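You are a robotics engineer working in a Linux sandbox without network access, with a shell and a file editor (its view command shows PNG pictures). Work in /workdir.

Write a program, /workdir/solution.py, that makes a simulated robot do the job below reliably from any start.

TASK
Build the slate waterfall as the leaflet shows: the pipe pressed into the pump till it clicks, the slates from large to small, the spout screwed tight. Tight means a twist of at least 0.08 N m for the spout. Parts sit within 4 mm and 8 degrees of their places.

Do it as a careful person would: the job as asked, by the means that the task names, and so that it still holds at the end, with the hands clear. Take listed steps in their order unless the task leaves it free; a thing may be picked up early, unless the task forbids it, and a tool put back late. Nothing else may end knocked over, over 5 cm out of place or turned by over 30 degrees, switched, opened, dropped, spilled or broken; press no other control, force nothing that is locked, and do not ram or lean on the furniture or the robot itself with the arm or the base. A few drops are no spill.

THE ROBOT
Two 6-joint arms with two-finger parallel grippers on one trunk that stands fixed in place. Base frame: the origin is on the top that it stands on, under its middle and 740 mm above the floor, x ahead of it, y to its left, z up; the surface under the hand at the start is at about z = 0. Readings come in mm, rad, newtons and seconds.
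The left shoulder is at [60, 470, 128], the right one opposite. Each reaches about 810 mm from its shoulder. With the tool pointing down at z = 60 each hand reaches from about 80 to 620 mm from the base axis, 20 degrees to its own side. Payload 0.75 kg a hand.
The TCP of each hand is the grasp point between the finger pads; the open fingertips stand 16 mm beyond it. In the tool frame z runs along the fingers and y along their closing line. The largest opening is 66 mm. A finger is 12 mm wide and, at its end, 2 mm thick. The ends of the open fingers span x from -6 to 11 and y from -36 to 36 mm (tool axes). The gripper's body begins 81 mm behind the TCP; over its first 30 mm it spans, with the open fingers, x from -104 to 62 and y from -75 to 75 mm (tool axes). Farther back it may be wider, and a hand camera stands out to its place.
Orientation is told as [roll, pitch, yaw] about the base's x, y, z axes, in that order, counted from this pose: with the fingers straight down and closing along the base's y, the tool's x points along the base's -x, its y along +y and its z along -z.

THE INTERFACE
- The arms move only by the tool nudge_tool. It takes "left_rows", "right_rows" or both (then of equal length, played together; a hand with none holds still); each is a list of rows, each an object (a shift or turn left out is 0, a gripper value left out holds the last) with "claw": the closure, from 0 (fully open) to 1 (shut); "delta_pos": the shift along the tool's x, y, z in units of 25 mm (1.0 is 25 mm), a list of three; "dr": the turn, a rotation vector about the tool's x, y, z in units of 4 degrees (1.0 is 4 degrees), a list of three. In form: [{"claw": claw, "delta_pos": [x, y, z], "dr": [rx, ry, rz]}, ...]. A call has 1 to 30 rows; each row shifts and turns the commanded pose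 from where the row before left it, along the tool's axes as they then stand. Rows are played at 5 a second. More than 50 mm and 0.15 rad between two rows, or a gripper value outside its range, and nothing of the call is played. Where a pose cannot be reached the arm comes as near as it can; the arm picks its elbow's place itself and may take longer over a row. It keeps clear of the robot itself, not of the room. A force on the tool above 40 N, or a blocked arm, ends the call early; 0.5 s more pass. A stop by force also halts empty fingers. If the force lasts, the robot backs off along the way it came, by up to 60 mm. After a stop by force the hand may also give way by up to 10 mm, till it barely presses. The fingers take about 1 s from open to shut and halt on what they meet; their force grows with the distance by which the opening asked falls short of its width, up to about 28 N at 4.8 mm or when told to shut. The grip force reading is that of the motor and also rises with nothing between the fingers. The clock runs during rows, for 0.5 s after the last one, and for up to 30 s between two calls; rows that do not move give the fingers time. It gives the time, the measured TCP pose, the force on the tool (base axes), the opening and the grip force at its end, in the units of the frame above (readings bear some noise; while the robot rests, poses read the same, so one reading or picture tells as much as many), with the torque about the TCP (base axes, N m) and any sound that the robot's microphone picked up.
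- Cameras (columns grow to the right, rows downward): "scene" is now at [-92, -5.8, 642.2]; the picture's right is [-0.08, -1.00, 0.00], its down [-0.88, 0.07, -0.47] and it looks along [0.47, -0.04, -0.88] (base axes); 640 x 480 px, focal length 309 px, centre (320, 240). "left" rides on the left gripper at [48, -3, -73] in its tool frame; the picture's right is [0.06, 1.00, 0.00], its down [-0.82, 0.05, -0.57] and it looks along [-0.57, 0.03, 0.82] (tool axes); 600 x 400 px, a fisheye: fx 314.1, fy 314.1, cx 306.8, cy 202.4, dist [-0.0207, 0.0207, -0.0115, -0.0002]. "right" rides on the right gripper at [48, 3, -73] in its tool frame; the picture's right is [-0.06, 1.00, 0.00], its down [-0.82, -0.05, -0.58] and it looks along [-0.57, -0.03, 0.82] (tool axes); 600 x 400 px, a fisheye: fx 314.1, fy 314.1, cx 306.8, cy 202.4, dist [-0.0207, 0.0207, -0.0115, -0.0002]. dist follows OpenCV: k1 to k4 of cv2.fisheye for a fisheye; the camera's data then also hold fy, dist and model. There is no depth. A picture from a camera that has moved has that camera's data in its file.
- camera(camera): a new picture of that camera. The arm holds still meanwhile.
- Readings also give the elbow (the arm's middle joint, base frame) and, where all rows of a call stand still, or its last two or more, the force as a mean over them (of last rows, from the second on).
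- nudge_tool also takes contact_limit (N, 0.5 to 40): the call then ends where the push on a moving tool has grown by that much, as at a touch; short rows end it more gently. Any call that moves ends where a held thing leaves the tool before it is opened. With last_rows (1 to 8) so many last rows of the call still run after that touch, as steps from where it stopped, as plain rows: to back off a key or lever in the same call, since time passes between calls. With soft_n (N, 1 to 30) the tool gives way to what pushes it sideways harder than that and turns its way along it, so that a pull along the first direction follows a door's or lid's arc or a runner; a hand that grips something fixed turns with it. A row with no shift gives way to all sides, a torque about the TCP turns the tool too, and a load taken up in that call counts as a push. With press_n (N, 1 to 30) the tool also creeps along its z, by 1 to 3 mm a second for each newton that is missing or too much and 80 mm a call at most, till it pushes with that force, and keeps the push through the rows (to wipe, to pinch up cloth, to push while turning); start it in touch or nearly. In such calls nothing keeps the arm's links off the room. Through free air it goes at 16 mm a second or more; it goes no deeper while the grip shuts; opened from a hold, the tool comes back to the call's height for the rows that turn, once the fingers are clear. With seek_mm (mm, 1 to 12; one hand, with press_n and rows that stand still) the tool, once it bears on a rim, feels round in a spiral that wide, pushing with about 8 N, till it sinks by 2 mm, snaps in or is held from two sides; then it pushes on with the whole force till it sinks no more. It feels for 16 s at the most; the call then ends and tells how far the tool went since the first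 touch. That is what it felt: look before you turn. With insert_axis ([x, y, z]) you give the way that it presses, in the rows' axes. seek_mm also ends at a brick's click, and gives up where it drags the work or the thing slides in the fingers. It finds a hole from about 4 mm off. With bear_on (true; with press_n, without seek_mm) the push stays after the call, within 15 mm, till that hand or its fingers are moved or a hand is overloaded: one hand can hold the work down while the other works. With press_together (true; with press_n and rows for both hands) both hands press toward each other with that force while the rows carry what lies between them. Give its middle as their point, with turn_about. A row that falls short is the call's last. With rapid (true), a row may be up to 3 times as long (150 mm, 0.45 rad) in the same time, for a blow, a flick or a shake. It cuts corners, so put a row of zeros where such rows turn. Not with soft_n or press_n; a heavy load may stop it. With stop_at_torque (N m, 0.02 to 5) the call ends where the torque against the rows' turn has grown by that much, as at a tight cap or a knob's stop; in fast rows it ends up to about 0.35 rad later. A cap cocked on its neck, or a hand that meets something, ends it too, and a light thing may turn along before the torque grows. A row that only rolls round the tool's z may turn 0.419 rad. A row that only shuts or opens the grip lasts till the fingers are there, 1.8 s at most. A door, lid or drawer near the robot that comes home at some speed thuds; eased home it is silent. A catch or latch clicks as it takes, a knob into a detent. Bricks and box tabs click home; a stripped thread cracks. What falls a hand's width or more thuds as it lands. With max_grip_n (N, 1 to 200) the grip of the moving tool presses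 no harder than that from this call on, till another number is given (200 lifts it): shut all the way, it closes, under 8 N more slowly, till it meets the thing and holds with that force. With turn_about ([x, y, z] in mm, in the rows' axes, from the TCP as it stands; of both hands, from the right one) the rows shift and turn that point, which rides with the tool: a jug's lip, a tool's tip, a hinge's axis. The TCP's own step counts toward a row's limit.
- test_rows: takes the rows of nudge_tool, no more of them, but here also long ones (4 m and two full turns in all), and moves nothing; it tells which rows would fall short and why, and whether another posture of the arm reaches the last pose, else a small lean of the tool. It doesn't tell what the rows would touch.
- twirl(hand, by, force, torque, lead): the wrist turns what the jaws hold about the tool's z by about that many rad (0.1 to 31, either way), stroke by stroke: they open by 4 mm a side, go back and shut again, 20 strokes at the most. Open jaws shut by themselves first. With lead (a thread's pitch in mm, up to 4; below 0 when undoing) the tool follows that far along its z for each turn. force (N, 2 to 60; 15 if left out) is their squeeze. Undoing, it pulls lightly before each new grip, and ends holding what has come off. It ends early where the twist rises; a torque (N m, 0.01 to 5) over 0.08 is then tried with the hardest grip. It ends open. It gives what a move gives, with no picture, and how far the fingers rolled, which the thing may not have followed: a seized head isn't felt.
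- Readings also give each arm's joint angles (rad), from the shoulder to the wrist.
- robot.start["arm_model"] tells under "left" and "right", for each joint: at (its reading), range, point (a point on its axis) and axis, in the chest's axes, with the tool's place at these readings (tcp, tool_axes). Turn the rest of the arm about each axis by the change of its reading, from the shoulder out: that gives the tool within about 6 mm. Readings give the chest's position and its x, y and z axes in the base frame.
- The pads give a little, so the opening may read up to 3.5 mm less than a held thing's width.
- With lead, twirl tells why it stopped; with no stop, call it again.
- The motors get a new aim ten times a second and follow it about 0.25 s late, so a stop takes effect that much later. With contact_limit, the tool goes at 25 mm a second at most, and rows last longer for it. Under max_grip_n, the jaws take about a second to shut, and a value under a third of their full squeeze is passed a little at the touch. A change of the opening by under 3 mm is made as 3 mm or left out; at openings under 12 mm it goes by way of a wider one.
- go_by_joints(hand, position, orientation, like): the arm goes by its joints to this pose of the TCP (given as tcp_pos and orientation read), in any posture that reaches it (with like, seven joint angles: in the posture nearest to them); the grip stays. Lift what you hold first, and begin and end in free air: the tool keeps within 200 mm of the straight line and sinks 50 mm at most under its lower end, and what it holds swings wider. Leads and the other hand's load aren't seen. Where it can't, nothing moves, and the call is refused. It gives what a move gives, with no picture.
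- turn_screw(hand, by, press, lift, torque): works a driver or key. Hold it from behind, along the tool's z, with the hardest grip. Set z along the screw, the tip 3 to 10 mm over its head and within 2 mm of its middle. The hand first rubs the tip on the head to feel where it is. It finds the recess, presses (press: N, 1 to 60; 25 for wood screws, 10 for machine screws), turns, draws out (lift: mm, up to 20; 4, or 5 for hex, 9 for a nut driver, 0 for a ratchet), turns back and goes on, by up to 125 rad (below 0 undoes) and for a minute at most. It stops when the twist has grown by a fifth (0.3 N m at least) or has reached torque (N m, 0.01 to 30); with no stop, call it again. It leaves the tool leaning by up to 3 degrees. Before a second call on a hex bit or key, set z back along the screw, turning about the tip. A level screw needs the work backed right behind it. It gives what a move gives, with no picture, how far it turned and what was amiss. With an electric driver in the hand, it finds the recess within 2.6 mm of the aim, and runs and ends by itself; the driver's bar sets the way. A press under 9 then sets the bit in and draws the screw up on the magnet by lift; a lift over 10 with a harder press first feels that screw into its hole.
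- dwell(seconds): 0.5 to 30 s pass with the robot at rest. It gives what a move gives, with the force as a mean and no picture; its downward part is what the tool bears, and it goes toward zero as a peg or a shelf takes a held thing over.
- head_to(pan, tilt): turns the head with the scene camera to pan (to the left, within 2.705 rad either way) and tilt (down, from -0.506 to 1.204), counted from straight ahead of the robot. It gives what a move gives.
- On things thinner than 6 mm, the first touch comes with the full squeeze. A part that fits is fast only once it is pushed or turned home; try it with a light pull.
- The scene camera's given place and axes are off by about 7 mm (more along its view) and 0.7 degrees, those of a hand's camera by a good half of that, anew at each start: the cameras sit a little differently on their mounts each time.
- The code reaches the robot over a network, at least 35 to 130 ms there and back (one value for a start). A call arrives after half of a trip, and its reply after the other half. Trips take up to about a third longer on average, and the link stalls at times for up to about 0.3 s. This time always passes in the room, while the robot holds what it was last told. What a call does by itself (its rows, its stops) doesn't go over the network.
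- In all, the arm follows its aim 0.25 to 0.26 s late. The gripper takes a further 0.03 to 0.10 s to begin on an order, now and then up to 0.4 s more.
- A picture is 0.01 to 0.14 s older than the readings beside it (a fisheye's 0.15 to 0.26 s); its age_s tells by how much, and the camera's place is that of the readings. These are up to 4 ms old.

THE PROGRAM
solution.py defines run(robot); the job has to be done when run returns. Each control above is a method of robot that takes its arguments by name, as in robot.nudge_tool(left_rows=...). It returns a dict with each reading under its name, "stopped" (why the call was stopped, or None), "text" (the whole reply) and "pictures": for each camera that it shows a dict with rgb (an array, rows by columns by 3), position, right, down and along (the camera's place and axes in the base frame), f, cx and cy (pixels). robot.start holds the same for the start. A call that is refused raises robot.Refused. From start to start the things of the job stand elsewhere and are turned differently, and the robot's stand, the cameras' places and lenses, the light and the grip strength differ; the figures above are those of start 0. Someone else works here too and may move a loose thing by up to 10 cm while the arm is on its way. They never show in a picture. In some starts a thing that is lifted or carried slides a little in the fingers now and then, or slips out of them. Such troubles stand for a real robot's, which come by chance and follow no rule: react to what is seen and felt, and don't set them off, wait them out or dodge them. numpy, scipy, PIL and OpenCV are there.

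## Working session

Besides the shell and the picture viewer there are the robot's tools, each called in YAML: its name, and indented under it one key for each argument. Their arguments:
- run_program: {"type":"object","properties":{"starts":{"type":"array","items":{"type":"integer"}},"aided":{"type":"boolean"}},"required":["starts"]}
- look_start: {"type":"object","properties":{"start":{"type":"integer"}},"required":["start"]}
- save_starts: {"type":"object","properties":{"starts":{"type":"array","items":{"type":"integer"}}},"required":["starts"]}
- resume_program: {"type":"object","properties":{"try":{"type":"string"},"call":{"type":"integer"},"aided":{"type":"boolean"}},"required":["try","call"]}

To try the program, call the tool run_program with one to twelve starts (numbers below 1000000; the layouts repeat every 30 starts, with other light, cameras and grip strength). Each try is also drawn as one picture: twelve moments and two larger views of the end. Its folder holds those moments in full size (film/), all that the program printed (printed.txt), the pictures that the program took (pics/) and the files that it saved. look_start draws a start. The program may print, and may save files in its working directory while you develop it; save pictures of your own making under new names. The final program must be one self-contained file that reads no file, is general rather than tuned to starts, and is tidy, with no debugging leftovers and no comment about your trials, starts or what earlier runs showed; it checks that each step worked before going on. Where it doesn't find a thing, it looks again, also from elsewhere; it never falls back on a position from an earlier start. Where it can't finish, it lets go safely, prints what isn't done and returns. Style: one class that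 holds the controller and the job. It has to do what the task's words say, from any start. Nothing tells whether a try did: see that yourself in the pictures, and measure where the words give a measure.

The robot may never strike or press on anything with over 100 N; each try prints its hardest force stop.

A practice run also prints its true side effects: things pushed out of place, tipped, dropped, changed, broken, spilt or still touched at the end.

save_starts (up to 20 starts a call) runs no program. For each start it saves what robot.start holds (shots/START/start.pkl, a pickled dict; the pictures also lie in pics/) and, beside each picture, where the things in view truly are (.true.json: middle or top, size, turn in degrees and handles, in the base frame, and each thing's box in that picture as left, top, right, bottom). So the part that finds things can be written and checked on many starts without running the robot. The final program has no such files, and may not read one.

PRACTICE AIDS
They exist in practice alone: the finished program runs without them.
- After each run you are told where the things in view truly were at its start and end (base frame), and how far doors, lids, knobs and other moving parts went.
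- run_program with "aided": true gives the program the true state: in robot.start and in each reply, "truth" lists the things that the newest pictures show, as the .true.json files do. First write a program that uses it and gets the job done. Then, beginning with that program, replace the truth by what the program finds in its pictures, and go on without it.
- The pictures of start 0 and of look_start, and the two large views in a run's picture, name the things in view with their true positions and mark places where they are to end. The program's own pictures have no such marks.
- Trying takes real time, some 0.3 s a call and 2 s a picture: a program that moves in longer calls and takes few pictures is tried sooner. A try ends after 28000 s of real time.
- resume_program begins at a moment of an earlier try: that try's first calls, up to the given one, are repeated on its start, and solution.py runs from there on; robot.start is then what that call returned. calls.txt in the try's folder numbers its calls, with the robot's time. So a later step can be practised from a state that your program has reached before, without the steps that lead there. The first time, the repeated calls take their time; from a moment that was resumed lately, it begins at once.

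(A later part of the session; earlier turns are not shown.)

```bash
cd /workdir && sed -n 225,410p src/g_job.py
```

```text
            heading, slope = outward + math.radians(azimuth), math.radians(elevation)
            axes = tool_axes(heading, math.radians(65) - slope)
            sight = turn(2, heading) @ (math.cos(slope), 0, -math.sin(slope))
            q = self.joints_for(hand, make_pose(point - distance * sight - axes @ eye, axes))
            if q is not None and self.clearance(hand, q, self.obstacles(), self.balls(hand), CLUTTER_HEIGHT)[0] > 22 \
                    and self.travel(hand, q):
                if arm.held is None and arm.opening < FULL_OPENING - 4:
                    self.set_opening(hand, FULL_OPENING)
                self.note(self.robot.dwell(seconds=0.5))
                return self.picture(hand)
        return None

    def look_down(self, hand, point, distance):
        options = [(azimuth, elevation, distance + extra) for elevation in (70, 60, 80, 50, 42) for extra in (0, 50, 110)
                   for azimuth in (0, 50, -50, 100, -100, 150, -150)]
        return self.look(hand, point, options)

    def look_aslant(self, hand, point, distance, side):
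        return self.look(hand, point, [(side * azimuth, elevation, distance + extra) for extra in (0, 40, 90)
                                       for elevation in (50, 42, 60, 35) for azimuth in (45, 65, 30, 90, 15, 120)])

    def screens(self, thing):
        return self.obstacles(without=[thing])[len(FIXTURES):]

    # ------------------------------------------------------------ finding things

    def survey(self):
        """Takes stock of the table with the scene camera."""
        for hand in HANDS:
            self.park(hand)
        views = []
        for pan in SCENE_PANS:
            self.note(self.robot.head_to(pan=pan, tilt=1.0))
            self.note(self.robot.dwell(seconds=0.5))
            views.append(make_view(self.robot.camera(camera="scene")["pictures"]["scene"]))
            hide_robot(views[-1], self.arms)
        self.overview = views[1]
        if not self.leaflets:
            for hint in sorted(gather(views, "leaflet", [(430, -1100), (620, 600)]), key=lambda hint: -hint.score):
                if hint.score > 0.3 and all(apart(hint, other) > 400 for other in self.leaflets):
                    self.leaflets.append(hint)
        self.add_hints(views, [kind for kind in KIT if self.wanted(kind)])

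    def wanted(self, kind):
        return KIT[kind] - sum(thing.kind == kind for thing in self.built)

    def add_hints(self, views, kinds, corners=TABLE):
        for view in views:
            for leaflet in self.leaflets:
                hide(view, apply(leaflet.pose, LEAFLET_CORNERS), 1)
        for kind in kinds:
            for hint in gather(views, kind, corners):
                if all(old.kind != kind or apart(hint, old) > 20 or hint.score > old.score + 0.1 for old in self.refuted):
                    self.hints.append(hint)
        self.sort_hints()

    def sort_hints(self):
        """Takes the best hints that don't contradict each other for the loose things."""
        self.loose = []
        for hint in sorted(self.hints, key=lambda hint: -hint.score):
            if hint.score > 0.45 and sum(thing.kind == hint.kind for thing in self.loose) < self.wanted(hint.kind) \
                    and not any(overlap(hint, thing) for thing in self.loose + self.built):
                self.loose.append(hint)

    def forget(self, thing, kinds=KIT):
        self.hints = [hint for hint in self.hints if hint.kind not in kinds or apart(hint, thing) > 20]
        self.sort_hints()

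    def nearer_hand(self, point):
        return min(HANDS, key=lambda hand: norm(point[:2] - SHOULDER[hand][:2]))

    def find(self, kind):
        """A loose thing of this kind, confirmed from close by. Looks again, and from elsewhere, as needed."""
        searches = self.searches(kind)
        while True:
            things = [thing for thing in self.loose if thing.kind == kind]
            if things:
                thing = max(things, key=lambda thing: thing.score)
                if self.confirm(self.nearer_hand(thing.pose[:3, 3]), thing):
                    return thing
            elif not next(searches, False):
                raise RuntimeError(f"no {kind} was found")

    def searches(self, kind):
        """Each turn of this generator looks for hints in one more way."""
        self.survey()
        yield True
        basin = self.built[0].pose[:3, 3] if self.built else np.array([300, 0, 0])
        beyond = (basin[0] + 130, basin[1] * 1.2)
        for x, y in [beyond, (130, 660), (230, 470), (230, -470), (380, 620), (400, 330), (150, 220), (150, -220),
                     (400, -250), (600, -250), (400, 0), (600, 330), (420, -500), (100, 0), (130, -640)]:
            point = np.array([min(x, 560), y, 0.0])
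            self.calibrate(self.nearer_hand(point))
            view = self.look_down(self.nearer_hand(point), point, 290)
            if view:
                self.add_hints([view], [kind], np.clip([point[:2] - 220, point[:2] + 220], *TABLE))
                yield True

    def confirm(self, hand, thing):
        """Looks at a thing from above and corrects its pose. If it isn't there, what is there is noted instead."""
        self.calibrate(hand)
        shape = SHAPES[thing.kind]
        point, distance = apply(thing.pose, 0.6 * shape.size[2] * UP), 180 + 0.5 * max(shape.size)
        view = self.look_aslant(hand, point, distance, 1) if thing.kind == "pipe" else self.look_down(hand, point, distance)
        if view is None:
            raise RuntimeError(f"the {hand} hand can't get a view of the {thing.kind}")
        if self.recognise(view, thing, 22, 88):
            thing.view = view
            for other in self.loose:
                if other is not thing and apart(other, thing) < 220:
                    self.recognise(view, other, 16, 12)
            return True
        self.refuted.append(thing)
        self.forget(thing, [thing.kind])
        self.add_hints([view], [kind for kind in KIT if self.wanted(kind)],
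                       np.clip([thing.pose[:2, 3] - 140, thing.pose[:2, 3] + 140], *TABLE))
        return False

    def recognise(self, view, thing, reach, turns):
        shape = SHAPES[thing.kind]
        pose = search(view, shape, thing.pose, reach, (0,) if shape.round else np.radians(np.arange(-turns, turns + 1, 4)))
        result = fit([view], shape, pose, slide_spread(shape), screens=self.screens(thing))
        score = rate(view, thing.kind, result, likeness(beside_table(view), shape))
        if score > 0.5:
            thing.pose, thing.score = result.pose, 1 + score
        return score > 0.5

    # ------------------------------------------------------------ calibration and the work in progress

    def calibrate(self, hand):
        """Finds the errors of an arm's joints and of its camera's mount from views of the basin, once."""
        arm, shape = self.arms[hand], SHAPES["basin"]
        if arm.sightings:
            return
        site, views = make_site(self.basin.pose, 1.5 if self.sighted_by else 15), []
        for option in CALIBRATION_VIEWS:
            view = self.look(hand, apply(upright(*site.place), 30 * UP), [option]) if len(views) < 9 else None
            if view is None:
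                continue
            pose = search(view, shape, upright(*site.place), 30 if len(views) > 1 else 60, np.radians(np.arange(-6, 7, 2)), True)
            result = fit([view], shape, pose, [30, 30, 8, 0.05, 0.05, 0.1], (10, 8, 5, 3, 2, 2), self.screens(self.basin))
            if result.support > 0.65 and result.seen > 0.4:
                views.append(view)
                arm.sightings.append(make_sighting(result.matches[0], site))
                adjust(arm.sightings, arm.calibration)
        if len(views) < 4:
            arm.sightings.clear()
            raise RuntimeError(f"the {hand} hand didn't see the basin often enough")
        for index, view in enumerate(views):
            view.pose = make_pose(*true_tool(hand, view.q, arm.calibration)) @ true_mount(arm.mount, arm.calibration)
            result = fit([view], shape, upright(*site.place), [5, 5, 5, 0.02, 0.02, 0.02], (4, 3, 2, 2), self.screens(self.basin))
            arm.sightings[index] = make_sighting(result.matches[0], site)
        adjust(arm.sightings, arm.calibration)
        if self.sighted_by is None:
            self.move_work(upright(*site.place))

    def move_work(self, pose):
        """Gives the basin a new pose, and all that is built in it."""
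        change = pose @ inverse(self.basin.pose)
        for thing in self.built:
            thing.pose = change @ thing.pose

    def part(self, kind):
        return next((thing for thing in self.built if thing.kind == kind), None)

    def inspect(self, hand):
        """Two views of the work from different sides. They update the basin, the calibration and the pipe."""
        self.calibrate(hand)
        arm, shape, pipe = self.arms[hand], SHAPES["basin"], self.part("pipe")
        point, distance = (apply(self.basin.pose, 130 * UP), 215) if pipe else (apply(self.basin.pose, 35 * UP), 210)
        views = []
        for side in (1, -1):
            view = self.look_aslant(hand, point, distance, side)
            if view is None:
                raise RuntimeError(f"the {hand} hand can't get a view of the basin")
            views.append(view)
        pose = search(views[0], shape, self.basin.pose, 12, np.radians([-2, -1, 0, 1, 2]))
        self.move_work(fit(views, shape, pose, slide_spread(shape), screens=self.screens(self.basin)).pose)
        site = make_site(self.basin.pose)
        results = [fit([view], shape, self.basin.pose, [2, 2, 2, 0.01, 0.01, 0.01], screens=self.screens(self.basin))
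                   for view in views]
        if min(result.support for result in results) < 0.55:
            raise RuntimeError("the basin isn't where it was")
        arm.sightings += [make_sighting(result.matches[0], site) for result in results]
        adjust(arm.sightings, arm.calibration)
        self.move_work(upright(*site.place))
```

```bash
cd /workdir && cat src/b_edges.py src/d_find.py
```

```text
# ---------------------------------------------------------------- fitting the edges of a part to pictures
# A shape has a table of edge samples: point, tangent, the normals of the two faces that meet there,
# and how rough the edge is. Round parts also list the pieces of their profile (radius and height
# at both ends), whose flanks depend on the viewpoint.

def circle(diameter, centre=(0, 0), count=48):
    angles = np.arange(count) * 2 * math.pi / count
    return centre + diameter / 2 * np.c_[np.cos(angles), np.sin(angles)]


def rectangle(length, width):
    return np.array([(1, -1), (1, 1), (-1, 1), (-1, -1)]) * (length / 2, width / 2)


def oval(length, width):
    unit = circle(2, count=64)
    return np.sign(unit) * np.abs(unit) ** (2 / 3) * (length / 2, width / 2)


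def loop(outline, z, face=1, rough=0.0):
    """Samples along an outline that runs anticlockwise round solid matter, or clockwise round a hole.
    It bounds a top (`face` 1) or an underside (-1)."""
    ring = np.vstack([outline, outline[:1]])
    along = np.r_[0, np.cumsum(norm(np.diff(ring, axis=0)))]
    count = int(4 * math.sqrt(along[-1]))
    at = (np.arange(count) + 0.5) / count * along[-1]

    def point(s):
        return np.c_[np.interp(s, along, ring[:, 0]), np.interp(s, along, ring[:, 1]), np.full(count, z)]

    tangents = point(at + 0.3) - point(at - 0.3)
    tangents /= norm(tangents)[:, None]
    return np.c_[point(at), tangents, np.cross(tangents, UP), np.tile(np.r_[face * UP, rough], (count, 1))]


def hole(outline, z):
    return loop(outline[::-1], z)


def box_edges(length, width, height):
    outline = rectangle(length, width)
    corners = [[x, y, z, 0, 0, 1, np.sign(x), 0, 0, 0, np.sign(y), 0, 0]
               for x, y in outline for z in np.linspace(0, height, 10)[2:-1]]
    return np.vstack([loop(outline, height), loop(outline, 0, -1, rough=1.0)[::2], corners])


def flanks(profile, eye):
    """Samples along the outline of a round part as it is seen from `eye` (in its own frame)."""
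    rows = []
    heading, distance = math.atan2(eye[1], eye[0]), norm(eye[:2]) + 1e-6
    for r0, z0, r1, z1 in profile:
        slope = (r1 - r0) / (z1 - z0)
        cosine = (r0 + slope * (eye[2] - z0)) / distance
        for side in (-1, 1) if abs(cosine) < 0.7 and distance * (z1 - z0) > 3 * abs(eye[2] - z0) else ():
            angle = heading + side * math.acos(cosine)
            outward = np.array([math.cos(angle), math.sin(angle), 0])
            tangent = (outward * slope + UP) / math.hypot(slope, 1)
            for z in np.linspace(z0, z1, int(2 * math.sqrt(z1 - z0)) + 2)[1:-1]:
                rows.append(np.r_[outward * (r0 + slope * (z - z0)) + z * UP, tangent, outward, 0, 0, 0, 0])
    return np.array(rows).reshape(-1, 13)


def visible_edges(view, shape, pose):
    """The samples that face the camera, with their pixels and outward normals in the picture."""
    eye = apply(inverse(pose), view.pose[:3, 3])
    table = np.vstack([shape.edges, flanks(shape.profile, eye), *(shape.details if norm(eye) < 330 else ())])
    sight = eye - table[:, :3]
    sight /= norm(sight)[:, None]
    toward = np.c_[(sight * table[:, 6:9]).sum(1), (sight * table[:, 9:12]).sum(1)]
    crease = (toward.min(1) > 0.05) & (table[:, 11] == 1)
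    shown = crease | (toward.max(1) > 0.05) & (toward.min(1) < 0) | ~table[:, 9:12].any(1)
    table, crease = table[shown], crease[shown]
    uv, ahead, outward = pixels(view, apply(pose, table[:, :3] + 0.2 * np.stack([0 * table[:, :3], table[:, 3:6],
                                                                               table[:, 6:9]])))
    normals = (ahead - uv)[:, ::-1] * (1, -1) / (norm(ahead - uv)[:, None] + 1e-9)
    normals *= np.where(((outward - uv) * normals).sum(1) < 0, -1, 1)[:, None]
    return Record(points=table[:, :3], uv=uv, normals=normals, crease=crease,
                  outer=(table[:, :2] * table[:, 6:8]).sum(1) > 0,
                  slack=np.hypot(1, table[:, 12] * view.lens.fx / norm(eye - table[:, :3])))


def edge_field(view, sigma):
    """Direction (as a doubled angle) and distinctness (0 to 1) of the colour edges at one scale."""
    if sigma not in view.fields:
        image = blur(view.tones * np.float32([1, 0.8, 0.8]), sigma)
        du, dv = (cv2.Sobel(image, cv2.CV_32F, *order) / 8 for order in ((1, 0), (0, 1)))
        uu, vv, uv = (du * du).sum(2), (dv * dv).sum(2), (du * dv).sum(2)
        view.fields[sigma] = np.dstack([uu - vv, 2 * uv]) / (uu + vv + (0.06 / (sigma + 0.7)) ** 2)[..., None]
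    return view.fields[sigma] * view.free[..., None]


def search(view, shape, pose, reach, turns=(0.0,), swing=False):
    """The pose, slid by up to `reach` in its own plane and turned by one of `turns`, whose edges match best.
    With `swing` it is swung about the camera instead, as when the camera's aim is in doubt."""
    middle = apply(pose, shape.middle * UP)
    eye = make_pose(view.pose[:3, 3], facing(middle - view.pose[:3, 3]))
    distance = norm(middle - eye[:3, 3])

    def moved(x, y, angle):
        if swing:
            return eye @ make_pose(rotation=from_rotvec([x / distance, y / distance, angle])) @ inverse(eye) @ pose
        return pose @ upright(x, y, 0, angle)

    pixel = distance / view.lens.fx
    for stride, sigma, span in ((2 * pixel, 1.3, reach), (0.7 * pixel, 0.4, 3 * pixel)):
        steps = np.arange(-math.ceil(span / stride), math.ceil(span / stride) + 1) * stride
        grid = np.stack(np.meshgrid(steps, steps), -1).reshape(-1, 2)
        grid = grid[norm(grid) <= span + stride / 2]
        field, best = edge_field(view, sigma), (-2.0, pose)
        for angle in turns:
            edges = visible_edges(view, shape, moved(0, 0, angle))
            slide = np.stack([pixels(view, apply(moved(*axis, angle), edges.points)) - edges.uv for axis in np.eye(2)])
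            doubled = np.c_[edges.normals[:, 0] ** 2 - edges.normals[:, 1] ** 2, 2 * edges.normals.prod(1)]
            scores = (sample(field, edges.uv + np.tensordot(grid, slide, 1)) * doubled).sum((1, 2)) / (len(doubled) + 1)
            if scores.max() > best[0]:
                best = (scores.max(), moved(*grid[scores.argmax()], angle))
        pose = best[1]
        turns = np.array([-0.5, -0.25, 0, 0.25, 0.5]) * (turns[1] - turns[0]) if len(turns) > 1 else (0.0,)
    return pose


def match_edges(view, shape, pose, reach, screens):
    """Looks up to `reach` pixels across each sample for an edge. Brightness has to drop across a crease,
    and the shape's tint, if it has one, across its outline. `screens` are boxes that may hide samples."""
    edges = visible_edges(view, shape, pose)
    widest = reach + edges.slack.max(initial=1) - 1
    offsets = np.arange(-math.ceil(widest) - 1.5, widest + 2, 0.5)
    lines = edges.uv[:, None] + offsets[:, None] * edges.normals[:, None]
    seen = sample(view.free, lines[:, np.abs(offsets) <= 2.5]).min(1) > 0.99
    seen &= ~screened(view.pose[:3, 3], apply(pose, edges.points), screens)
    along = edges.normals[:, None, ::-1] * (1, -1)
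    colours = sum(sample(view.rgb, lines + side * along) for side in (-1, 0, 1)) / 3
    drop = (colours[:, :-2] - colours[:, 2:]) / (colours.mean((1, 2))[:, None, None] + 25)
    strength = np.where(edges.crease[:, None] & shape.matt, drop.mean(2), norm(drop) / 1.7)
    if shape.tint is not None:
        strength = np.where((edges.outer & ~edges.crease)[:, None], drop @ shape.tint, strength)
    strength = strength * (sample(view.free, lines[:, 1:-1]) > 0.99)
    before, middle, after, offsets = strength[:, :-2], strength[:, 1:-1], strength[:, 2:], offsets[2:-2]
    share = offsets / (reach + edges.slack[:, None] - 1)
    peaks = np.where((middle > before) & (middle >= after) & (np.abs(share) <= 1), np.maximum(middle, 0), 0)
    best = np.arange(len(peaks)), (np.sqrt(peaks) * np.exp(-0.7 * share ** 2)).argmax(1)
    offset = offsets[best[1]] + np.clip(0.25 * (after - before)[best] / ((2 * middle - before - after)[best] + 1e-9),
                                        -0.5, 0.5)
    return Record(view=view, points=edges.points[seen], uv=(edges.uv + offset[:, None] * edges.normals)[seen],
                  normals=(edges.normals / edges.slack[:, None])[seen],
                  weight=np.clip((peaks[best] - 0.015) / 0.06, 0, 1)[seen], total=max(len(seen), 1))


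def fit(views, shape, pose, spread, reaches=(3, 2, 2), screens=(), prior=None):
    """Moves a pose till the shape's edges lie on those in the views. `spread` tells how far it is expected
    to shift along, and to turn about, the shape's axes at its middle; zero fixes that freedom.
    The result's support is the share of the unhidden samples that found their edge."""
    prior = pose if prior is None else prior
    centre = upright(0, 0, shape.middle)
    free = np.flatnonzero(spread)
    spread = np.asarray(spread, float)[free]

    def moved(change):
        full = np.zeros(6)
        full[free] = change * spread
        return prior @ centre @ make_pose(full[:3], from_rotvec(full[3:])) @ inverse(centre)

    def misfit(change):
        there = moved(change)
        return np.concatenate([((pixels(m.view, apply(there, m.points)) - m.uv) * m.normals).sum(1) for m in matches])

    start = inverse(prior @ centre) @ pose @ centre
    change = np.r_[start[:3, 3], to_rotvec(start[:3, :3])][free] / spread
    for reach in reaches:
        matches = [match_edges(view, shape, moved(change), reach, screens) for view in views]
        strength = np.concatenate([m.weight for m in matches])
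        errors = misfit(change)
        slopes = np.stack([(misfit(change + 1e-3 * axis) - errors) * 1e3 for axis in np.eye(len(free))], 1)
        step = np.zeros(len(free))
        for width in np.linspace(reach, max(0.3 * reach, 0.8), 4):
            weights = strength / (1 + ((errors + slopes @ step) / width) ** 2) ** 2 / max(1.0, width) ** 2
            normal = slopes.T @ (slopes * weights[:, None]) + np.eye(len(free))
            step = -np.linalg.solve(normal, slopes.T @ (weights * errors) + change)
        change = change + step
    agree = np.minimum(strength * 2, 1) * (np.abs(misfit(change)) < 1.0)
    for match, part in zip(matches, np.split(agree, np.cumsum([len(m.weight) for m in matches])[:-1])):
        match.agree = part
    doubt = np.zeros(6)
    doubt[free] = np.sqrt(np.diag(np.linalg.inv(normal))) * spread
    return Record(pose=moved(change), support=agree.sum() / (len(agree) + 2), doubt=doubt, matches=matches,
                  seen=len(agree) / sum(m.total for m in matches))


def hide(view, corners, margin=3):
    """Marks the convex body with these corners as hiding what lies behind it."""
    corners = np.asarray(corners, float)
    share = np.linspace(0, 1, 7)[:, None, None, None]
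    points = apply(inverse(view.pose), (corners[:, None] * share + corners * (1 - share)).reshape(-1, 3))
    points = points[points[:, 2] > 0.15 * norm(points)]
    if len(points):
        outline = cv2.convexHull(np.int32(np.round(project(view.lens, points))))
        cv2.fillConvexPoly(view.free, outline, 0)
        cv2.polylines(view.free, [outline], True, 0, 2 * margin + 1)


def prism(outline, bottom, top):
    return np.vstack([np.c_[outline, np.full(len(outline), z)] for z in (bottom, top)])


# ---------------------------------------------------------------- finding parts on the table

TABLE = np.array([(-20.0, -660.0), (700.0, 780.0)])


def table_grid(spacing, corners=TABLE):
    steps = [np.arange(low, high, spacing) for low, high in np.transpose(corners)]
    return level(np.stack(np.meshgrid(*steps), -1).reshape(-1, 2), 0)


def beside_table(view):
    """The picture's tones less those of the bare table."""
    uv = pixels(view, table_grid(8, [(-40, -600), (650, 650)]))
    seen = sample(view.tones, uv)[sample(view.free, uv) > 0.99]
    tan = seen[(seen[:, 1] > 0.05) & (seen[:, 2] < -0.03)]
    return view.tones - (np.median(tan, 0) if len(tan) > 20 else (4.8, 0.2, -0.3)).astype(np.float32)


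def likeness(contrast, shape):
    """For each pixel, how well (0 to 1) it has the shape's colour."""
    best = np.zeros(contrast.shape[:2], np.float32)
    for colour in shape.colours:
        strength = float(norm(colour))
        along = contrast[..., 1:] @ colour / strength ** 2
        across = contrast[..., 1:] @ (colour[::-1] * np.float32([1, -1])) / strength
        hue = np.exp(-(across / (0.04 + 0.22 * strength * np.clip(along, 0.5, 1.5))) ** 2)
        best = np.maximum(best, np.clip(np.minimum(2 * along - 0.4, 5 - 2 * along), 0, 1) * hue)
    return best * ((contrast[..., 0] > shape.shade[0]) & (contrast[..., 0] < shape.shade[1]))


def colour_share(view, alike, points):
    """The mean likeness over the unhidden points (the last axis but one); little in view counts against it."""
    uv = pixels(view, points)
    shown = sample(view.free, uv)
    return (sample(alike, uv) * shown).sum(-1) / np.maximum(shown.sum(-1), 0.5 * shown.shape[-1])


def slide_spread(shape, shift=4.0, swivel=0.08):
    return [shift, shift, 0, 0, 0, 0 if shape.round else swivel]


def detect(view, kind, corners=TABLE, most=8):
    """Places where a part of this kind may stand, each with a score of its colour and its edges."""
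    shape, base = SHAPES[kind], upright(0, 0, 5 if kind == "pipe" else 0)
    alike = likeness(beside_table(view), shape)
    spacing = np.clip(shape.size[1] / 5, 4, 16)
    grid = table_grid(spacing, corners)
    grid = grid[sample(cv2.dilate(blur(alike * view.free, 1), np.ones((9, 9))),
                       pixels(view, grid + shape.patch[0] * (1 if kind == "leaflet" else UP))) > 0.15]
    yaws = [0] if shape.round else np.radians([-8, 0, 8] if kind == "leaflet" else np.arange(0, 180, 15))
    response = np.array([colour_share(view, alike, grid[:, None] + apply(upright(0, 0, 0, yaw), shape.patch)) -
                         colour_share(view, alike, grid[:, None] + apply(upright(0, 0, 0, yaw), shape.fringe)) * 0.6
                         for yaw in yaws])
    best, found = response.max(0, initial=0), []
    while len(found) < most and best.max(initial=0) > 0.2:
        at = best.argmax()
        best[norm(grid - grid[at]) < max(0.6 * shape.size[1], 20)] = 0
        pose = upright(*grid[at], yaws[response[:, at].argmax()]) @ base
        pose = search(view, shape, pose, 6 + 1.5 * spacing, (0,) if shape.round else np.radians(np.arange(-12, 13, 4)))
        result = fit([view], shape, pose, slide_spread(shape))
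        found.append(Record(kind=kind, pose=result.pose, score=rate(view, kind, result, alike)))
    return sorted(found, key=lambda thing: -thing.score)


def rate(view, kind, result, alike):
    """How well (0 to 1) a fitted part agrees with the picture in edges and colour."""
    shape = SHAPES[kind]
    colour = colour_share(view, alike, apply(result.pose, shape.patch))
    colour -= 0.5 * colour_share(view, alike, apply(result.pose, shape.fringe))
    return result.support * min(1, 0.5 + result.seen * 0.7) * np.clip((0.6 if view.hand else 0.35) + colour, 0, 1)


def stand_support(view, pipe_pose):
    """How well the pipe's stand shows under a pipe."""
    shape = SHAPES["stand"]
    pose = search(view, shape, upright(*pipe_pose[:2, 3]), 8, np.radians(np.arange(0, 90, 10)))
    return fit([view], shape, pose, slide_spread(shape)).support


def gather(views, kind, corners=TABLE):
    """Candidates from several views, each scored by all of the views that show its place."""
    found = [(view, hint) for view in views for hint in detect(view, kind, corners)]
    for view, hint in found if kind == "pipe" else ():
        hint.score *= 0.4 + 0.6 * stand_support(view, hint.pose)
    hints = []
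    for _, hint in sorted(found, key=lambda pair: -pair[1].score):
        if all(apart(hint, other) > 20 for other in hints):
            scores = [max([other.score for source, other in found if source is view and apart(hint, other) <= 20],
                          default=0.2) for view in views if sample(view.free, pixels(view, hint.pose[:3, 3])) > 0.99]
            hints.append(Record(kind=kind, pose=hint.pose, score=(hint.score + np.mean(scores or [0.2])) / 2))
    return hints


def apart(thing, other):
    return norm(thing.pose[:2, 3] - other.pose[:2, 3])


def overlap(thing, other):
    """Whether the middle of one thing lies within, or right at, the other."""
    return any((np.abs(apply(inverse(a.pose), b.pose[:3, 3])[:2]) < np.array(SHAPES[a.kind].size[:2]) / 2 + 5).all()
               for a, b in ((thing, other), (other, thing)))


def clutter(view):
    """For each pixel, how unlike (0 to 1) the bare table it is, in the light or in a shadow."""
    contrast = beside_table(view)
    tinted = np.hypot(contrast[..., 1], contrast[..., 2]) / 0.1 - 1
    return np.clip(np.maximum(tinted, np.abs(contrast[..., 0] + 0.2) / 0.2 - 2.5), 0, 1) * view.free
```

```bash
cd /workdir && cat src/e_adjust.py src/f_space.py dev/hook.py build.sh lg
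```

```text
# ---------------------------------------------------------------- calibration from the hands' pictures
# A site is a place where a thing has stood still (x, y, z, yaw). A sighting holds the edges of the
# thing as one hand saw them there. Sites and both arms' calibrations are solved for together.

def make_site(pose, doubt=15.0):
    place = np.r_[pose[:2, 3], 0, yaw_of(pose)]
    return Record(place=place, prior=place.copy(), spread=np.array([doubt, doubt, 0.2, doubt / 100]))


def make_sighting(match, site, worth=12):
    """`worth` is the number of independent half-pixel measurements that all of its edges count for."""
    good = np.flatnonzero(match.agree > 0)
    good = good[::len(good) // 60 + 1]
    view = match.view
    return Record(hand=view.hand, q=view.q, mount=view.mount, lens=view.lens, site=site, points=match.points[good],
                  uv=match.uv[good], normals=match.normals[good],
                  weight=match.agree[good] * worth / max(match.agree[good].sum(), worth) / 0.5 ** 2)


def adjust(sightings, calibration):
    """Updates the calibration of one hand, and the sites that it saw, in place."""
    hand, lens, mount = sightings[0].hand, sightings[0].lens, sightings[0].mount
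    sites = list({id(s.site): s.site for s in sightings}.values())
    counts = [len(s.uv) for s in sightings]
    row_view = np.repeat(np.arange(len(sightings)), counts)
    row_site = np.repeat([[id(site) for site in sites].index(id(s.site)) for s in sightings], counts)
    q = np.array([s.q for s in sightings])
    points, uv, normals, weight = (np.concatenate([getattr(s, key) for s in sightings])
                                   for key in ("points", "uv", "normals", "weight"))
    prior, spread = (np.array([getattr(site, key) for site in sites]) for key in ("prior", "spread"))
    size = len(CALIBRATION_SPREAD)

    def misfit(arm, places):
        tcp, axes = true_tool(hand, q, arm * CALIBRATION_SPREAD)
        place = prior + places * spread
        world = np.einsum("nij,nj->ni", turn(2, place[:, 3])[row_site], points) + place[row_site, :3]
        local = np.einsum("nji,nj->ni", axes[row_view], world - tcp[row_view])
        seen = project(lens, apply(inverse(true_mount(mount, arm * CALIBRATION_SPREAD)), local))
        return ((seen - uv) * normals).sum(1)

    arm, places = calibration / CALIBRATION_SPREAD, (np.array([site.place for site in sites]) - prior) / spread
    for width in (20, 4, 1.5, 1.0):
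        errors = misfit(arm, places)
        slopes = np.zeros((len(errors), size + places.size))
        for k, axis in enumerate(np.eye(size)):
            slopes[:, k] = (misfit(arm + 1e-3 * axis, places) - errors) * 1e3
        for k, axis in enumerate(np.eye(4)):
            slopes[np.arange(len(errors)), size + 4 * row_site + k] = (misfit(arm, places + 1e-3 * axis) - errors) * 1e3
        weights = weight / (1 + (errors / width) ** 2)
        normal = slopes.T @ (slopes * weights[:, None]) + np.eye(slopes.shape[1])
        step = -np.linalg.solve(normal, slopes.T @ (weights * errors) + np.r_[arm, places.ravel()])
        arm, places = arm + step[:size], places + step[size:].reshape(-1, 4)
    calibration[:] = arm * CALIBRATION_SPREAD
    for site, place in zip(sites, prior + places * spread):
        site.place = place
    errors = np.split(misfit(arm, places), np.cumsum(counts)[:-1])
    return [math.sqrt(np.mean(part ** 2)) for part in errors]


# ---------------------------------------------------------------- free space
# The arms are rows of balls (x, y, z, radius); everything else is a box, rounded by some radius.

FINGER_BALLS = np.array([(-3.5, 1, 14, 2), (3.5, 1, 14, 2), (0, 2, 6, 6), (0, 4, -6, 8), (0, 7, -22, 12),
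                         (0, 10, -42, 17), (0, 12, -62, 22)], float)
HAND_BALLS = np.array([(1, y, -102, 25) for y in (-54, -27, 0, 27, 54)] +
                      [(51, 0, -78, 16), (38, 0, -100, 14), (-82, 0, -128, 30), (-48, 0, -145, 22),
                       (0, 0, -145, 34), (0, 0, -195, 38)], float)


def make_box(pose, size, rounding=0.0):
    """A box that stands on the origin of `pose`."""
    return np.r_[inverse(pose @ upright(0, 0, size[2] / 2))[:3].ravel(), np.array(size) / 2 - rounding, rounding]


def make_post(x, y, diameter, top, bottom=0.0):
    rounding = 0.3 * min(diameter, top - bottom)
    return make_box(upright(x, y, bottom), (diameter, diameter, top - bottom), rounding)


def hand_balls(opening):
    finger = FINGER_BALLS + (0, opening / 2, 0, 0)
    return np.vstack([finger, finger * (1, -1, 1, 1), HAND_BALLS])


def arm_balls(hand, q, balls):
    """The balls of a whole arm (hand's `balls` first) for a stack of true joint vectors."""
    elbow, wrist, tcp, axes = chain(hand, np.atleast_2d(q))
    forearm = wrist[:, None] + (elbow - wrist)[:, None] * np.linspace(0.15, 1, 6)[:, None]
    centres = np.concatenate([tcp[:, None] + np.einsum("nij,kj->nki", axes, balls[:, :3]), forearm], 1)
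    return centres, np.r_[balls[:, 3], [38] * 6]


def gaps(centres, radii, boxes):
    """For each ball, its distance from the nearest box."""
    least = np.full(centres.shape[:-1], 1e3)
    for box in boxes:
        frame = box[:12].reshape(3, 4)
        beyond = np.abs(centres @ frame[:, :3].T + frame[:, 3]) - box[12:15]
        least = np.minimum(least, norm(np.maximum(beyond, 0)) + np.minimum(beyond.max(-1), 0) - box[15])
    return least - radii




def screened(eye, points, boxes):
    """For each point, whether a box stands between it and the eye."""
    hidden = np.zeros(len(points), bool)
    for box in boxes:
        frame, half = box[:12].reshape(3, 4), box[12:15] + 0.8 * box[15] - 0.5
        start = frame[:, :3] @ eye + frame[:, 3]
        way = (points - eye) @ frame[:, :3].T + 1e-9
        near, far = np.sort([(-half - start) / way, (half - start) / way], axis=0)
        hidden |= np.maximum(near.max(1), 0) < np.minimum(far.min(1), 1)
    return hidden


def boxes_of(thing, in_stand=False):
    kind, pose, size = thing.kind, thing.pose, SHAPES[thing.kind].size
    if kind == "basin":
        return [make_box(pose @ upright(x, y), (length, width, 56)) for side in (-1, 1)
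                for x, y, length, width in ((107.5 * side, 0, 5, 160), (0, 77.5 * side, 220, 5))]
    if kind == "deck":
        return [make_box(pose, (208, 148, 6)), make_box(pose, (28, 28, 21), 7)]
    if kind == "leaflet":
        return [make_box(pose @ make_pose(rotation=turn(1, math.radians(30))) @ upright(75, 0), (150, 440, 310))]
    stand = [make_post(*pose[:2, 3], 60, 30)] if kind == "pipe" and in_stand else []
    return [make_box(pose, size, 0.45 * min(size) if kind == "pipe" else 0.25 * min(size) * SHAPES[kind].round)] + stand


def balls_of(kind, pose):
    """Points all over a part, as balls without a radius."""
    size = np.array(SHAPES[kind].size, float)
    steps = [np.linspace(0, side, int(side // 30) + 2) for side in size]
    points = np.stack(np.meshgrid(*steps), -1).reshape(-1, 3) - size * (0.5, 0.5, 0)
    return np.c_[apply(pose, points), np.zeros(len(points))]


FINGER_CORNERS = np.array([(-1, 0, 16), (8, 0, 16), (8, 2.5, 16), (-17, 3, -35), (29, 1, -52), (31, 28, -55),
                           (-22, 7, -81), (31, 40, -75)], float)
FIXTURES = [make_post(0, 0, 110, 30), make_post(-70, 0, 160, 700), make_box(upright(820, 0), (200, 3000, 1500)),
            *(make_post(*SHOULDER[hand][:2], *size) for hand in HANDS for size in ((205, 20), (130, 150)))]


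def hide_robot(view, arms):
    """Marks what the robot itself hides in a view."""
    hide(view, prism(circle(100, count=8), 0, 12))
    cube = prism(rectangle(1.6, 1.6), -0.8, 0.8)
    for hand, arm in arms.items():
        hide(view, prism(circle(190, SHOULDER[hand][:2] - (12, 0), 8), 0, 15), 1)
        hide(view, prism(circle(120, SHOULDER[hand][:2], 8), 0, 100), 1)
        if hand != view.hand:
            q = arm.q + joint_errors(arm.q, arm.calibration)
            (centres,), radii = arm_balls(hand, q, hand_balls(arm.opening))
            hide(view, np.vstack([end + 30 * cube for end in (SHOULDER[hand], chain(hand, q)[0])]))
            for centre, radius in zip(centres, radii):
                hide(view, centre + (radius + 5) * cube)


# ======== development hook (not part of the solution)
import pickle, traceback, time, functools
np.set_printoptions(precision=1, suppress=True, linewidth=200)
LOG = Record(fits=[], views=[], job=None, t=0, truth={}, depth=0, pics=0, images={})
def pp(P): return "(%.1f %.1f %.1f y%.1f t%.1f)" % (*P[:3, 3], math.degrees(yaw_of(P)), math.degrees(tilt_of(P)))
LINES = []
def say(*a): LINES.append(" ".join(map(str, ("%4.0f" % LOG.t, *a))))
class Spy:
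    def __init__(s, r): s.r = r; s.start = r.start; s.Refused = r.Refused
    def __getattr__(s, n):
        def f(**k):
            try: r = getattr(s.r, n)(**k)
            except s.r.Refused as e: say("REFUSED", n, e); raise
            LOG.t = r.get("time_s", LOG.t)
            if n == "camera": LOG.pics += 1; LOG.last = r["pictures"][k["camera"]]; LOG.truth = r.get("truth", [])
            extra = [l for l in r["text"].splitlines() if l and not l.startswith(("time_s", "left_", "right_", "chest", "head pan", "Picture", "picture", "left joints", "right joints", "stopped in"))]
            if n in ("twirl",) or r.get("stopped") or "press_n" in k or any(w in r["text"] for w in ("sound", "short", "click", "thud")): say("REPLY", n, r.get("stopped"), extra)
            return r
        return f
_mv = make_view
def make_view(p):
    v = _mv(p); v.index = LOG.pics; LOG.images[v.index] = cv2.imencode('.jpg', np.asarray(p['rgb']), [1, 97, cv2.IMWRITE_JPEG_SAMPLING_FACTOR, cv2.IMWRITE_JPEG_SAMPLING_FACTOR_444])[1]; return v
_fit = fit
NAMES = {id(s): k for k, s in SHAPES.items()}
def fit(views, shape, pose, *a, **k):
    r = _fit(views, shape, pose, *a, **k)
    import sys
    who = sys._getframe(1).f_code.co_name
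    if who not in ("detect", "stand_support"):
        LOG.fits.append(dict(who=who, kind=NAMES.get(id(shape), "?"), t=LOG.t, pose=r.pose, start=pose, support=r.support, seen=r.seen, tools={h: LOG.job.tool(h) for h in HANDS}, args=(a, k),
                             views=[(v.index, v.hand, v.pose.copy(), v.lens, m.uv.astype(np.float32), m.agree.astype(np.float16), np.packbits(v.free > 0.5)) for v, m in zip(views, r.matches)]))
        if who in ("measure", "check_hold", "pick", "check_guide") or who in VERBOSE:
            d = inverse(pose) @ r.pose
            say("fit#%d" % (len(LOG.fits) - 1), who, NAMES.get(id(shape)), "sup %.2f seen %.2f" % (r.support, r.seen), "moved", d[:3, 3], np.degrees(to_rotvec(d[:3, :3])),
                *(["rel", pp(inverse(LOG.job.basin.pose) @ r.pose)] if who == "measure" else []))
    return r
VERBOSE = ()
def trace(name, before=None, after=None):
    f = getattr(Builder, name)
    def g(self, *a, **k):
        LOG.job = self
        if before: say(name, before(self, *a, **k))
        LOG.depth += 1
        try: r = f(self, *a, **k)
        except RuntimeError as e:
            if not getattr(e, "told", 0): e.told = 1; say("TROUBLE in", name, e)
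            raise
        finally: LOG.depth -= 1
        if after: say(name, "->", after(self, r, *a, **k))
        return r
    setattr(Builder, name, g)
def tr(thing):
    T = [t for t in LOG.truth if norm(thing.pose[:2, 3] - t["centre"][:2]) < 20]
    return "".join(" true %s %s y%.0f" % (t["name"], t["centre"], t["yaw"]) for t in T[:1])
def plan_text(s, p, *a): return p and "%s lean %d w %d cost %.1f from %s to %s" % (p.hand, p.grip.lean, p.grip.width, p.cost, pp(p.start), pp(p.end))
trace("survey", None, lambda s, r: "leaflets " + str([l.pose[:2, 3] for l in s.leaflets]) + " " + " ".join("%s(%.0f,%.0f)%.2f" % (t.kind.split()[0], *t.pose[:2, 3], t.score) for t in s.loose))
trace("confirm", None, lambda s, r, h, t: "%s %s %s %s %.2f #%d" % (r, h, t.kind, pp(t.pose), t.score, len(LOG.fits) - 1) + tr(t))
trace("inspect", None, lambda s, r, h: h + " basin " + pp(s.basin.pose) + tr(s.basin))
trace("plan_direct", None, None) ; trace("plan_relay", None, plan_text)
trace("pick", lambda s, t, p: t.kind + " " + plan_text(s, p), lambda s, r, t, p: "width %.1f" % s.arms[p.hand].opening)
trace("install", lambda s, st: "======== " + st.kind)
trace("put_down", lambda s, h, p: pp(p)); trace("place", lambda s, h, st: h); trace("recover", lambda s: ""); trace("fetch")
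_steer = Builder.steer
STEPLOG = []
def steer(s, h, pose, point=(0, 0, 0), **k):
    r = _steer(s, h, pose, point, **k); STEPLOG.append("%.0f:%.1f,%.1f,%.1f|%.0f" % (apply(pose, point)[2], *r, s.arms[h].force[2])); return r
Builder.steer = steer
def flush(s, r, *a, **k):
    t = " ".join(STEPLOG if len(STEPLOG) < 14 else STEPLOG[2:9] + [".."] + STEPLOG[-5:]); STEPLOG.clear(); return (("%.1f " % r) if r is not None else "") + t
trace("lower", None, flush)
_so = Builder.set_opening
def set_opening(s, h, w, **k):
    if STEPLOG: say("steps", flush(s, None))
    return _so(s, h, w, **k)
Builder.set_opening = set_opening
_adjust = adjust
def adjust(S, c):
    r = _adjust(S, c); LOG.rms = r; return r
_cal = Builder.calibrate
def calibrate(s, h):
    had = bool(s.arms[h].sightings); _cal(s, h)
    if not had: say("calibrated", h, np.round(LOG.rms, 2).tolist(), np.degrees(s.arms[h].calibration[:6]), s.arms[h].calibration[6:9])
Builder.calibrate = calibrate
_run = run
def run(robot):
    t0 = time.process_time()
    try: _run(Spy(robot))
    except Exception as e: print(repr(e) if isinstance(e, (RuntimeError, SystemError)) else traceback.format_exc()[-700:])
    pickle.dump((LOG.fits, LOG.images), open("fits.pkl", "wb")); open("log.txt", "w").write("\n".join(LINES) + "\n"); print("END t=%.0f cpu=%.0f pics=%d" % (LOG.t, time.process_time() - t0, LOG.pics))
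#!/bin/bash
cd /workdir; cat src/[a-z]_*.py > solution.py; [ "$1" = final ] || cat dev/hook.py >> solution.py; python3 -c "import solution"
#!/bin/bash
# lg run [pattern]
grep -E "${2:-.}" /workdir/runs/$1*/log.txt | cut -c1-${W:-330}
```

```bash
cd /workdir && sed -n 410,475p src/g_job.py; ls runs | tail -5; ls runs/019*; ./lg 019 | head -60
```

```text
        self.move_work(upright(*site.place))
        for view in views:
            view.pose = make_pose(*true_tool(hand, view.q, arm.calibration)) @ true_mount(arm.mount, arm.calibration)
        self.sighted_by = hand
        for thing in self.built[1:]:
            if thing is self.built[-1] or thing.kind in ("pipe", "deck") or thing.kind == "pump" and not pipe:
                self.measure(views, thing)
        return views

    def measure(self, views, thing):
        """Fits a built part; its support tells whether it was found."""
        shape = SHAPES[thing.kind]
        spread = [3, 3, 3, 0.02, 0.02, 0 if shape.round else 0.08]
        result = fit(views, shape, thing.pose, spread, (6, 4, 3, 2, 2), self.screens(thing))
        thing.support = result.support
        if result.support > 0.45:
            thing.pose = result.pose

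    # ------------------------------------------------------------ choosing a grip

    def access(self, hand, kind, pose, grip, top, boxes):
        """The cost of coming straight down from height `top` to a part at `pose`; infinite if that can't be done."""
        tool = pose @ grip.pose
        path = [self.joints_for(hand, shifted(tool, rise * UP)) for rise in np.linspace(-3, top - pose[2, 3], 4)]
        if any(q is None for q in path):
            return math.inf
        path = np.array(path)
        gap = self.clearance(hand, path, boxes, hand_balls(grip.opening)).min()
        above = self.clearance(hand, path[-1], boxes, balls_of(kind, inverse(grip.pose)))[0]
        if gap < 2 or above < 12:
            return math.inf
        strain = max(0, 0.9 - path[:, 2].min()) * 3 + max(0, 0.55 - path[:, 4].min()) * 4 + abs(path[0, 5]) * 0.15
        return 8 / gap + strain + abs(path[0, 3]) * 0.3

    def best_pick(self, hand, thing, grip):
        """The cheapest (cost, stance) for taking a loose thing with this grip."""
        boxes, options = self.obstacles(without=[thing]), []
        for pose in stances(thing.kind, thing.pose):
            cost = self.access(hand, thing.kind, pose, grip, TRAVEL_HEIGHT, boxes)
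            options.append((cost + self.crowding(thing, pose, grip), pose))
        return min(options, key=lambda option: option[0])

    def crowding(self, thing, pose, grip):
        """A cost for things of any kind that show where the fingers would come down."""
        view = getattr(thing, "view", None)
        if view is None or HOLDS[thing.kind].tip > 60 or thing.kind == "deck":
            return 0.0
        if not hasattr(view, "clutter"):
            view.clutter = clutter(view)
        spots = np.array([(x, side * (grip.opening / 2 + y), 10) for x in (-8, 2, 12) for y in (0, 6, 12) for side in (1, -1)])
        return 10 * sample(view.clutter, pixels(view, apply(pose @ grip.pose, spots) * (1, 1, 0) + 5 * UP)).mean()

    def best_place(self, hand, step, grip):
        """The cheapest (cost, stance) for setting a part in its place with this grip."""
        if step.kind == "spout" and grip.lean != 0:
            return math.inf, None
        below = [thing for thing in self.built if thing.kind not in ("basin", "pipe", "cup")]
        boxes = self.obstacles(without=below + ([self.part("pipe")] if step.kind == "spout" else []))
        return min(((self.access(hand, step.kind, pose, grip, self.hover_height(step), boxes), pose)
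                    for pose in stances(step.kind, self.goal(step))), key=lambda option: option[0])

    @staticmethod
    def hover_height(step):
        return max(step.entry + 28, TRAVEL_HEIGHT + 20 * (step.kind == "cup"))

    def goal(self, step):
015_start60
016_start60
017_start60
018_start60
019_start60
calls.txt
film
film.png
fits.pkl
log.txt
pics
printed.txt
solution.py
  18 survey -> leaflets [array([490.9,  21.9]), array([ 486. , -912.4])] jacket(41,169)0.98 largest(197,-210)0.98 large(428,-190)0.95 deck(345,296)0.94 smallest(285,-321)0.94 middle(400,-51)0.93 pipe(168,327)0.92 pump(409,73)0.90 spacer(368,-312)0.86 spout(348,-229)0.85 cup(168,-352)0.85 spacer(359,-134)0.82 cup(362,-525)0.80 sp
  76 calibrated left [0.4, 0.34, 0.41, 0.26, 0.26, 0.35, 0.41, 0.4, 0.31] [ 0.2 -0.1 -0.4  0.7  1.4 -1.9] [-0.  -0.3  0.5]
  85 inspect -> left basin (178.1 11.2 0.0 y2.1 t0.0) true waterfall basin [178.0, 9.0, 28.0] y2
  85 install ======== pump
  90 confirm -> True left pump (395.8 78.1 0.0 y80.1 t0.0) 1.83 #23 true cordless pump [396.0, 75.0, 17.0] y-100
  90 pick pump left lean 24 w 32 cost 2.7 from (395.8 78.1 0.0 y-99.9 t0.0) to (178.1 11.2 6.0 y2.1 t0.0)
  96 fit#24 pick pump sup 0.61 seen 0.95 moved [ 0.   0.5 -1.4] [0.  0.  1.5]
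 103 steps 59:-3.0,2.6,-4.8|1 49:-1.6,0.5,-0.7|2 41:1.5,-0.4,0.4|2 34:0.3,-0.2,-0.3|2 28:0.2,-0.3,0.6|3 23:0.4,-0.1,0.7|1 19:-0.1,0.4,-1.1|3
 109 fit#25 check_hold pump sup 0.83 seen 0.68 moved [ 0.2 -0.2  1.7] [-0.2  0.1 -1.2]
 109 pick -> width 31.8
 109 place left
 116 fit#26 check_hold pump sup 0.77 seen 0.68 moved [-0.1  0.  -0.2] [-0.1 -0.1  0.2]
 120 fit#27 check_hold pump sup 0.80 seen 0.68 moved [ 0.2 -0.3  0.6] [ 0.  -1.4 -0.9]
 120 fit#28 check_guide basin sup 0.93 seen 0.27 moved [-0.   0.3  0.1] [ 0.  0. -0.]
 127 lower -> 6.6 32:0.2,2.7,-3.3|1 26:-0.1,1.9,-2.7|1 21:-0.7,-0.6,0.7|0 17:0.1,-0.9,0.1|1 14:0.5,-0.7,0.1|1 11:0.5,-0.0,0.4|0 7:0.4,0.2,0.3|1 4:0.4,0.1,3.1|6 1:0.2,-0.7,5.6|12
 141 fit#32 measure pump sup 0.89 seen 1.00 moved [-0.5  0.9 -0.1] [0.3 0.4 1.6] rel (-0.4 0.3 6.3 y1.5 t0.3)
 141 inspect -> left basin (178.3 11.4 -0.1 y2.0 t0.0) true waterfall basin [178.0, 9.0, 28.0] y2
 141 install ======== jacket
 145 confirm -> True left jacket (35.2 169.1 0.0 y61.7 t0.0) 1.97 #34 true filter jacket [35.0, 168.0, 13.0] y-119
 145 pick jacket left lean 10 w 50 cost 1.6 from (35.2 169.1 0.0 y-118.3 t0.0) to (178.1 11.6 12.0 y3.5 t0.0)
 150 fit#35 pick jacket sup 0.98 seen 1.00 moved [ 0.3  0.2 -0.1] [ 0.  0. -0.]
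 157 steps 53:0.3,1.9,0.3|2 43:0.3,0.0,-0.4|2 35:-0.9,-0.2,-0.6|2 28:-0.5,-0.0,-0.7|2 22:-0.7,-0.0,-0.5|2 17:0.5,-0.3,-0.3|2 13:0.0,0.4,0.5|2
 164 fit#36 check_hold jacket sup 0.86 seen 0.64 moved [1.2 0.1 0.5] [ 0.8 -0.4  0.2]
 164 pick -> width 49.5
 164 place left
 172 fit#37 check_hold jacket sup 0.95 seen 0.83 moved [-0.1 -0.1 -0. ] [-0.4 -0.   0.1]
 175 fit#38 check_hold jacket sup 0.91 seen 0.83 moved [0.1 0.2 0.1] [ 0.4 -0.2  0.1]
 175 fit#39 check_guide pump sup 0.82 seen 0.34 moved [ 0.2  0.1 -0.1] [ 0.   0.  -0.1]
 186 lower -> 11.5 60:-1.3,1.4,-3.0|2 54:0.1,1.9,-3.3|0 49:1.2,-0.9,1.5|0 45:0.2,-0.6,1.3|2 42:-0.3,0.7,-0.2|2 39:-0.4,0.8,-1.2|2 34:-0.1,-1.1,1.2|3 29:-0.1,-0.1,-0.2|1 24:-0.2,-0.3,0.6|2 19:-0.4,0.6,-0.6|1 13:1.0,-0.4,0.3|1 10:0.6,-0.4,2.2|7 7:0.7,-1.2,4.5|10
 199 fit#43 measure pump sup 0.97 seen 0.73 moved [-0.1 -0.8  0. ] [-0.2  0.1 -0.1] rel (-0.3 -0.4 6.3 y1.3 t0.3)
 199 fit#44 measure jacket sup 0.93 seen 1.00 moved [-0.5 -0.   1. ] [-0.2  0.1 -0.2] rel (0.1 -1.0 12.6 y1.2 t0.5)
 199 inspect -> left basin (178.2 11.3 -0.0 y2.0 t0.0) true waterfall basin [178.0, 9.0, 28.0] y2
 199 install ======== pipe
 205 confirm -> True left pipe (156.3 323.2 5.0 y0.0 t0.0) 1.90 #46 true riser pipe [158.0, 322.0, 84.0] y-101
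 205 pick pipe left lean 18 w 12 cost 4.0 from (156.3 323.2 5.0 y-105.0 t0.0) to (178.1 10.8 26.0 y-71.7 t0.0)
 213 fit#47 pick pipe sup 0.90 seen 0.90 moved [-0.2 -0.  -0.2] [0. 0. 0.]
 221 REPLY nudge_tool stopped in row 1 (left hand): the force on the tool passed its limit at 48 N (the readings are from after the stop); the commanded pose is now the measured one ['stops so far: 1, the hardest at 48 N']
 221 TROUBLE in pick the left arm was stopped: stopped in row 1 (left hand): the force on the tool passed its limit at 48 N (the readings are from after the stop); the commanded pose is now the measured one
 221 recover 
 221 steps 82:0.1,2.1,-0.3|2 72:-0.6,0.9,-0.8|2 64:2.1,-2.1,2.0|7 57:6.7,-7.3,8.8|24
 237 confirm -> True left pipe (156.5 323.2 4.8 y0.0 t0.0) 1.88 #49 true riser pipe [158.0, 322.0, 84.0] y-102
 237 pick pipe left lean 0 w 12 cost 4.0 from (156.5 323.2 4.8 y-90.0 t0.0) to (178.1 10.8 26.0 y-71.7 t0.0)
 245 fit#50 pick pipe sup 0.87 seen 0.91 moved [-0.7  0.1  0.1] [0. 0. 0.]
 252 REPLY nudge_tool stopped in row 1 (left hand): the force on the tool passed its limit at 53 N (the readings are from after the stop); the commanded pose is now the measured one ['stops so far: 2, the hardest at 53 N']
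 252 TROUBLE in pick the left arm was stopped: stopped in row 1 (left hand): the force on the tool passed its limit at 53 N (the readings are from after the stop); the commanded pose is now the measured one
 252 recover 
 252 steps 81:-0.6,0.9,0.2|1 71:-0.1,-0.2,0.4|7 63:4.2,-6.5,8.1|24
 268 confirm -> False left pipe (155.9 323.3 4.9 y0.0 t0.0) 1.88 #51 true riser pipe [160.0, 317.0, 84.0] y-102
 272 confirm -> False left pipe (181.7 341.6 5.0 y0.0 t0.0) 0.61 #52
 285 survey -> leaflets [array([490.9,  21.9]), array([ 486. , -912.4])] deck(333,297)1.93 middle(387,-45)1.65 largest(197,-210)0.98 large(428,-190)0.95 smallest(285,-321)0.95 spout(348,-229)0.86 spacer(368,-312)0.86 cup(168,-352)0.85 cup(361,-524)0.83 spacer(359,-134)0.82 spacer(452,-376)0.81 spacer(365,-465)0.72 small(36,-134)
 360 calibrated right [0.34, 0.43, 0.33, 0.38, 0.32, 0.3, 0.4, 0.41, 0.42] [-1.6 -0.4  0.1  5.   0.3  2.5] [-5.8 -1.  -0. ]
 450 TROUBLE in fetch no pipe was found
 450 recover 
 462 survey -> leaflets [array([490.9,  21.9]), array([ 486. , -912.4])] deck(333,297)1.93 middle(387,-45)1.65 largest(197,-210)0.98 smallest(285,-321)0.95 large(428,-190)0.95 spout(348,-229)0.86 spacer(368,-312)0.86 cup(168,-352)0.85 cup(361,-524)0.83 spacer(451,-374)0.82 spacer(359,-134)0.82 spacer(365,-465)0.72 small(36,-134)
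 576 TROUBLE in fetch no pipe was found
 576 recover 
 588 survey -> leaflets [array([490.9,  21.9]), array([ 486. , -912.4])] deck(333,297)1.93 middle(387,-45)1.65 largest(197,-210)0.98 smallest(285,-321)0.95 large(428,-190)0.95 spout(348,-229)0.88 spacer(368,-312)0.87 cup(168,-352)0.85 cup(361,-524)0.83 small(36,-134)0.83 spacer(451,-374)0.82 spacer(359,-134)0.82 spacer(365,-465)
 703 TROUBLE in fetch no pipe was found
 703 recover 
 715 survey -> leaflets [array([490.9,  21.9]), array([ 486. , -912.4])] deck(333,297)1.93 middle(387,-45)1.65 largest(197,-210)0.98 smallest(285,-321)0.95 large(428,-190)0.95 spout(348,-229)0.88 spacer(368,-312)0.87 cup(168,-352)0.85 cup(361,-524)0.83 small(36,-134)0.83 spacer(451,-374)0.82 spacer(359,-134)0.82 spacer(365,-465)
```

```bash
cd /workdir && python3 dev/ov.py 019_ 47f 51f 2>&1 | tail -2; cat runs/019*/calls.txt | sed -n 1,5p; grep -n "stopped" runs/019*/calls.txt | head
```

```text
1 5.4 s nudge_tool
2 10.0 s nudge_tool
3 11.3 s head_to
4 12.4 s dwell
5 12.5 s camera
```

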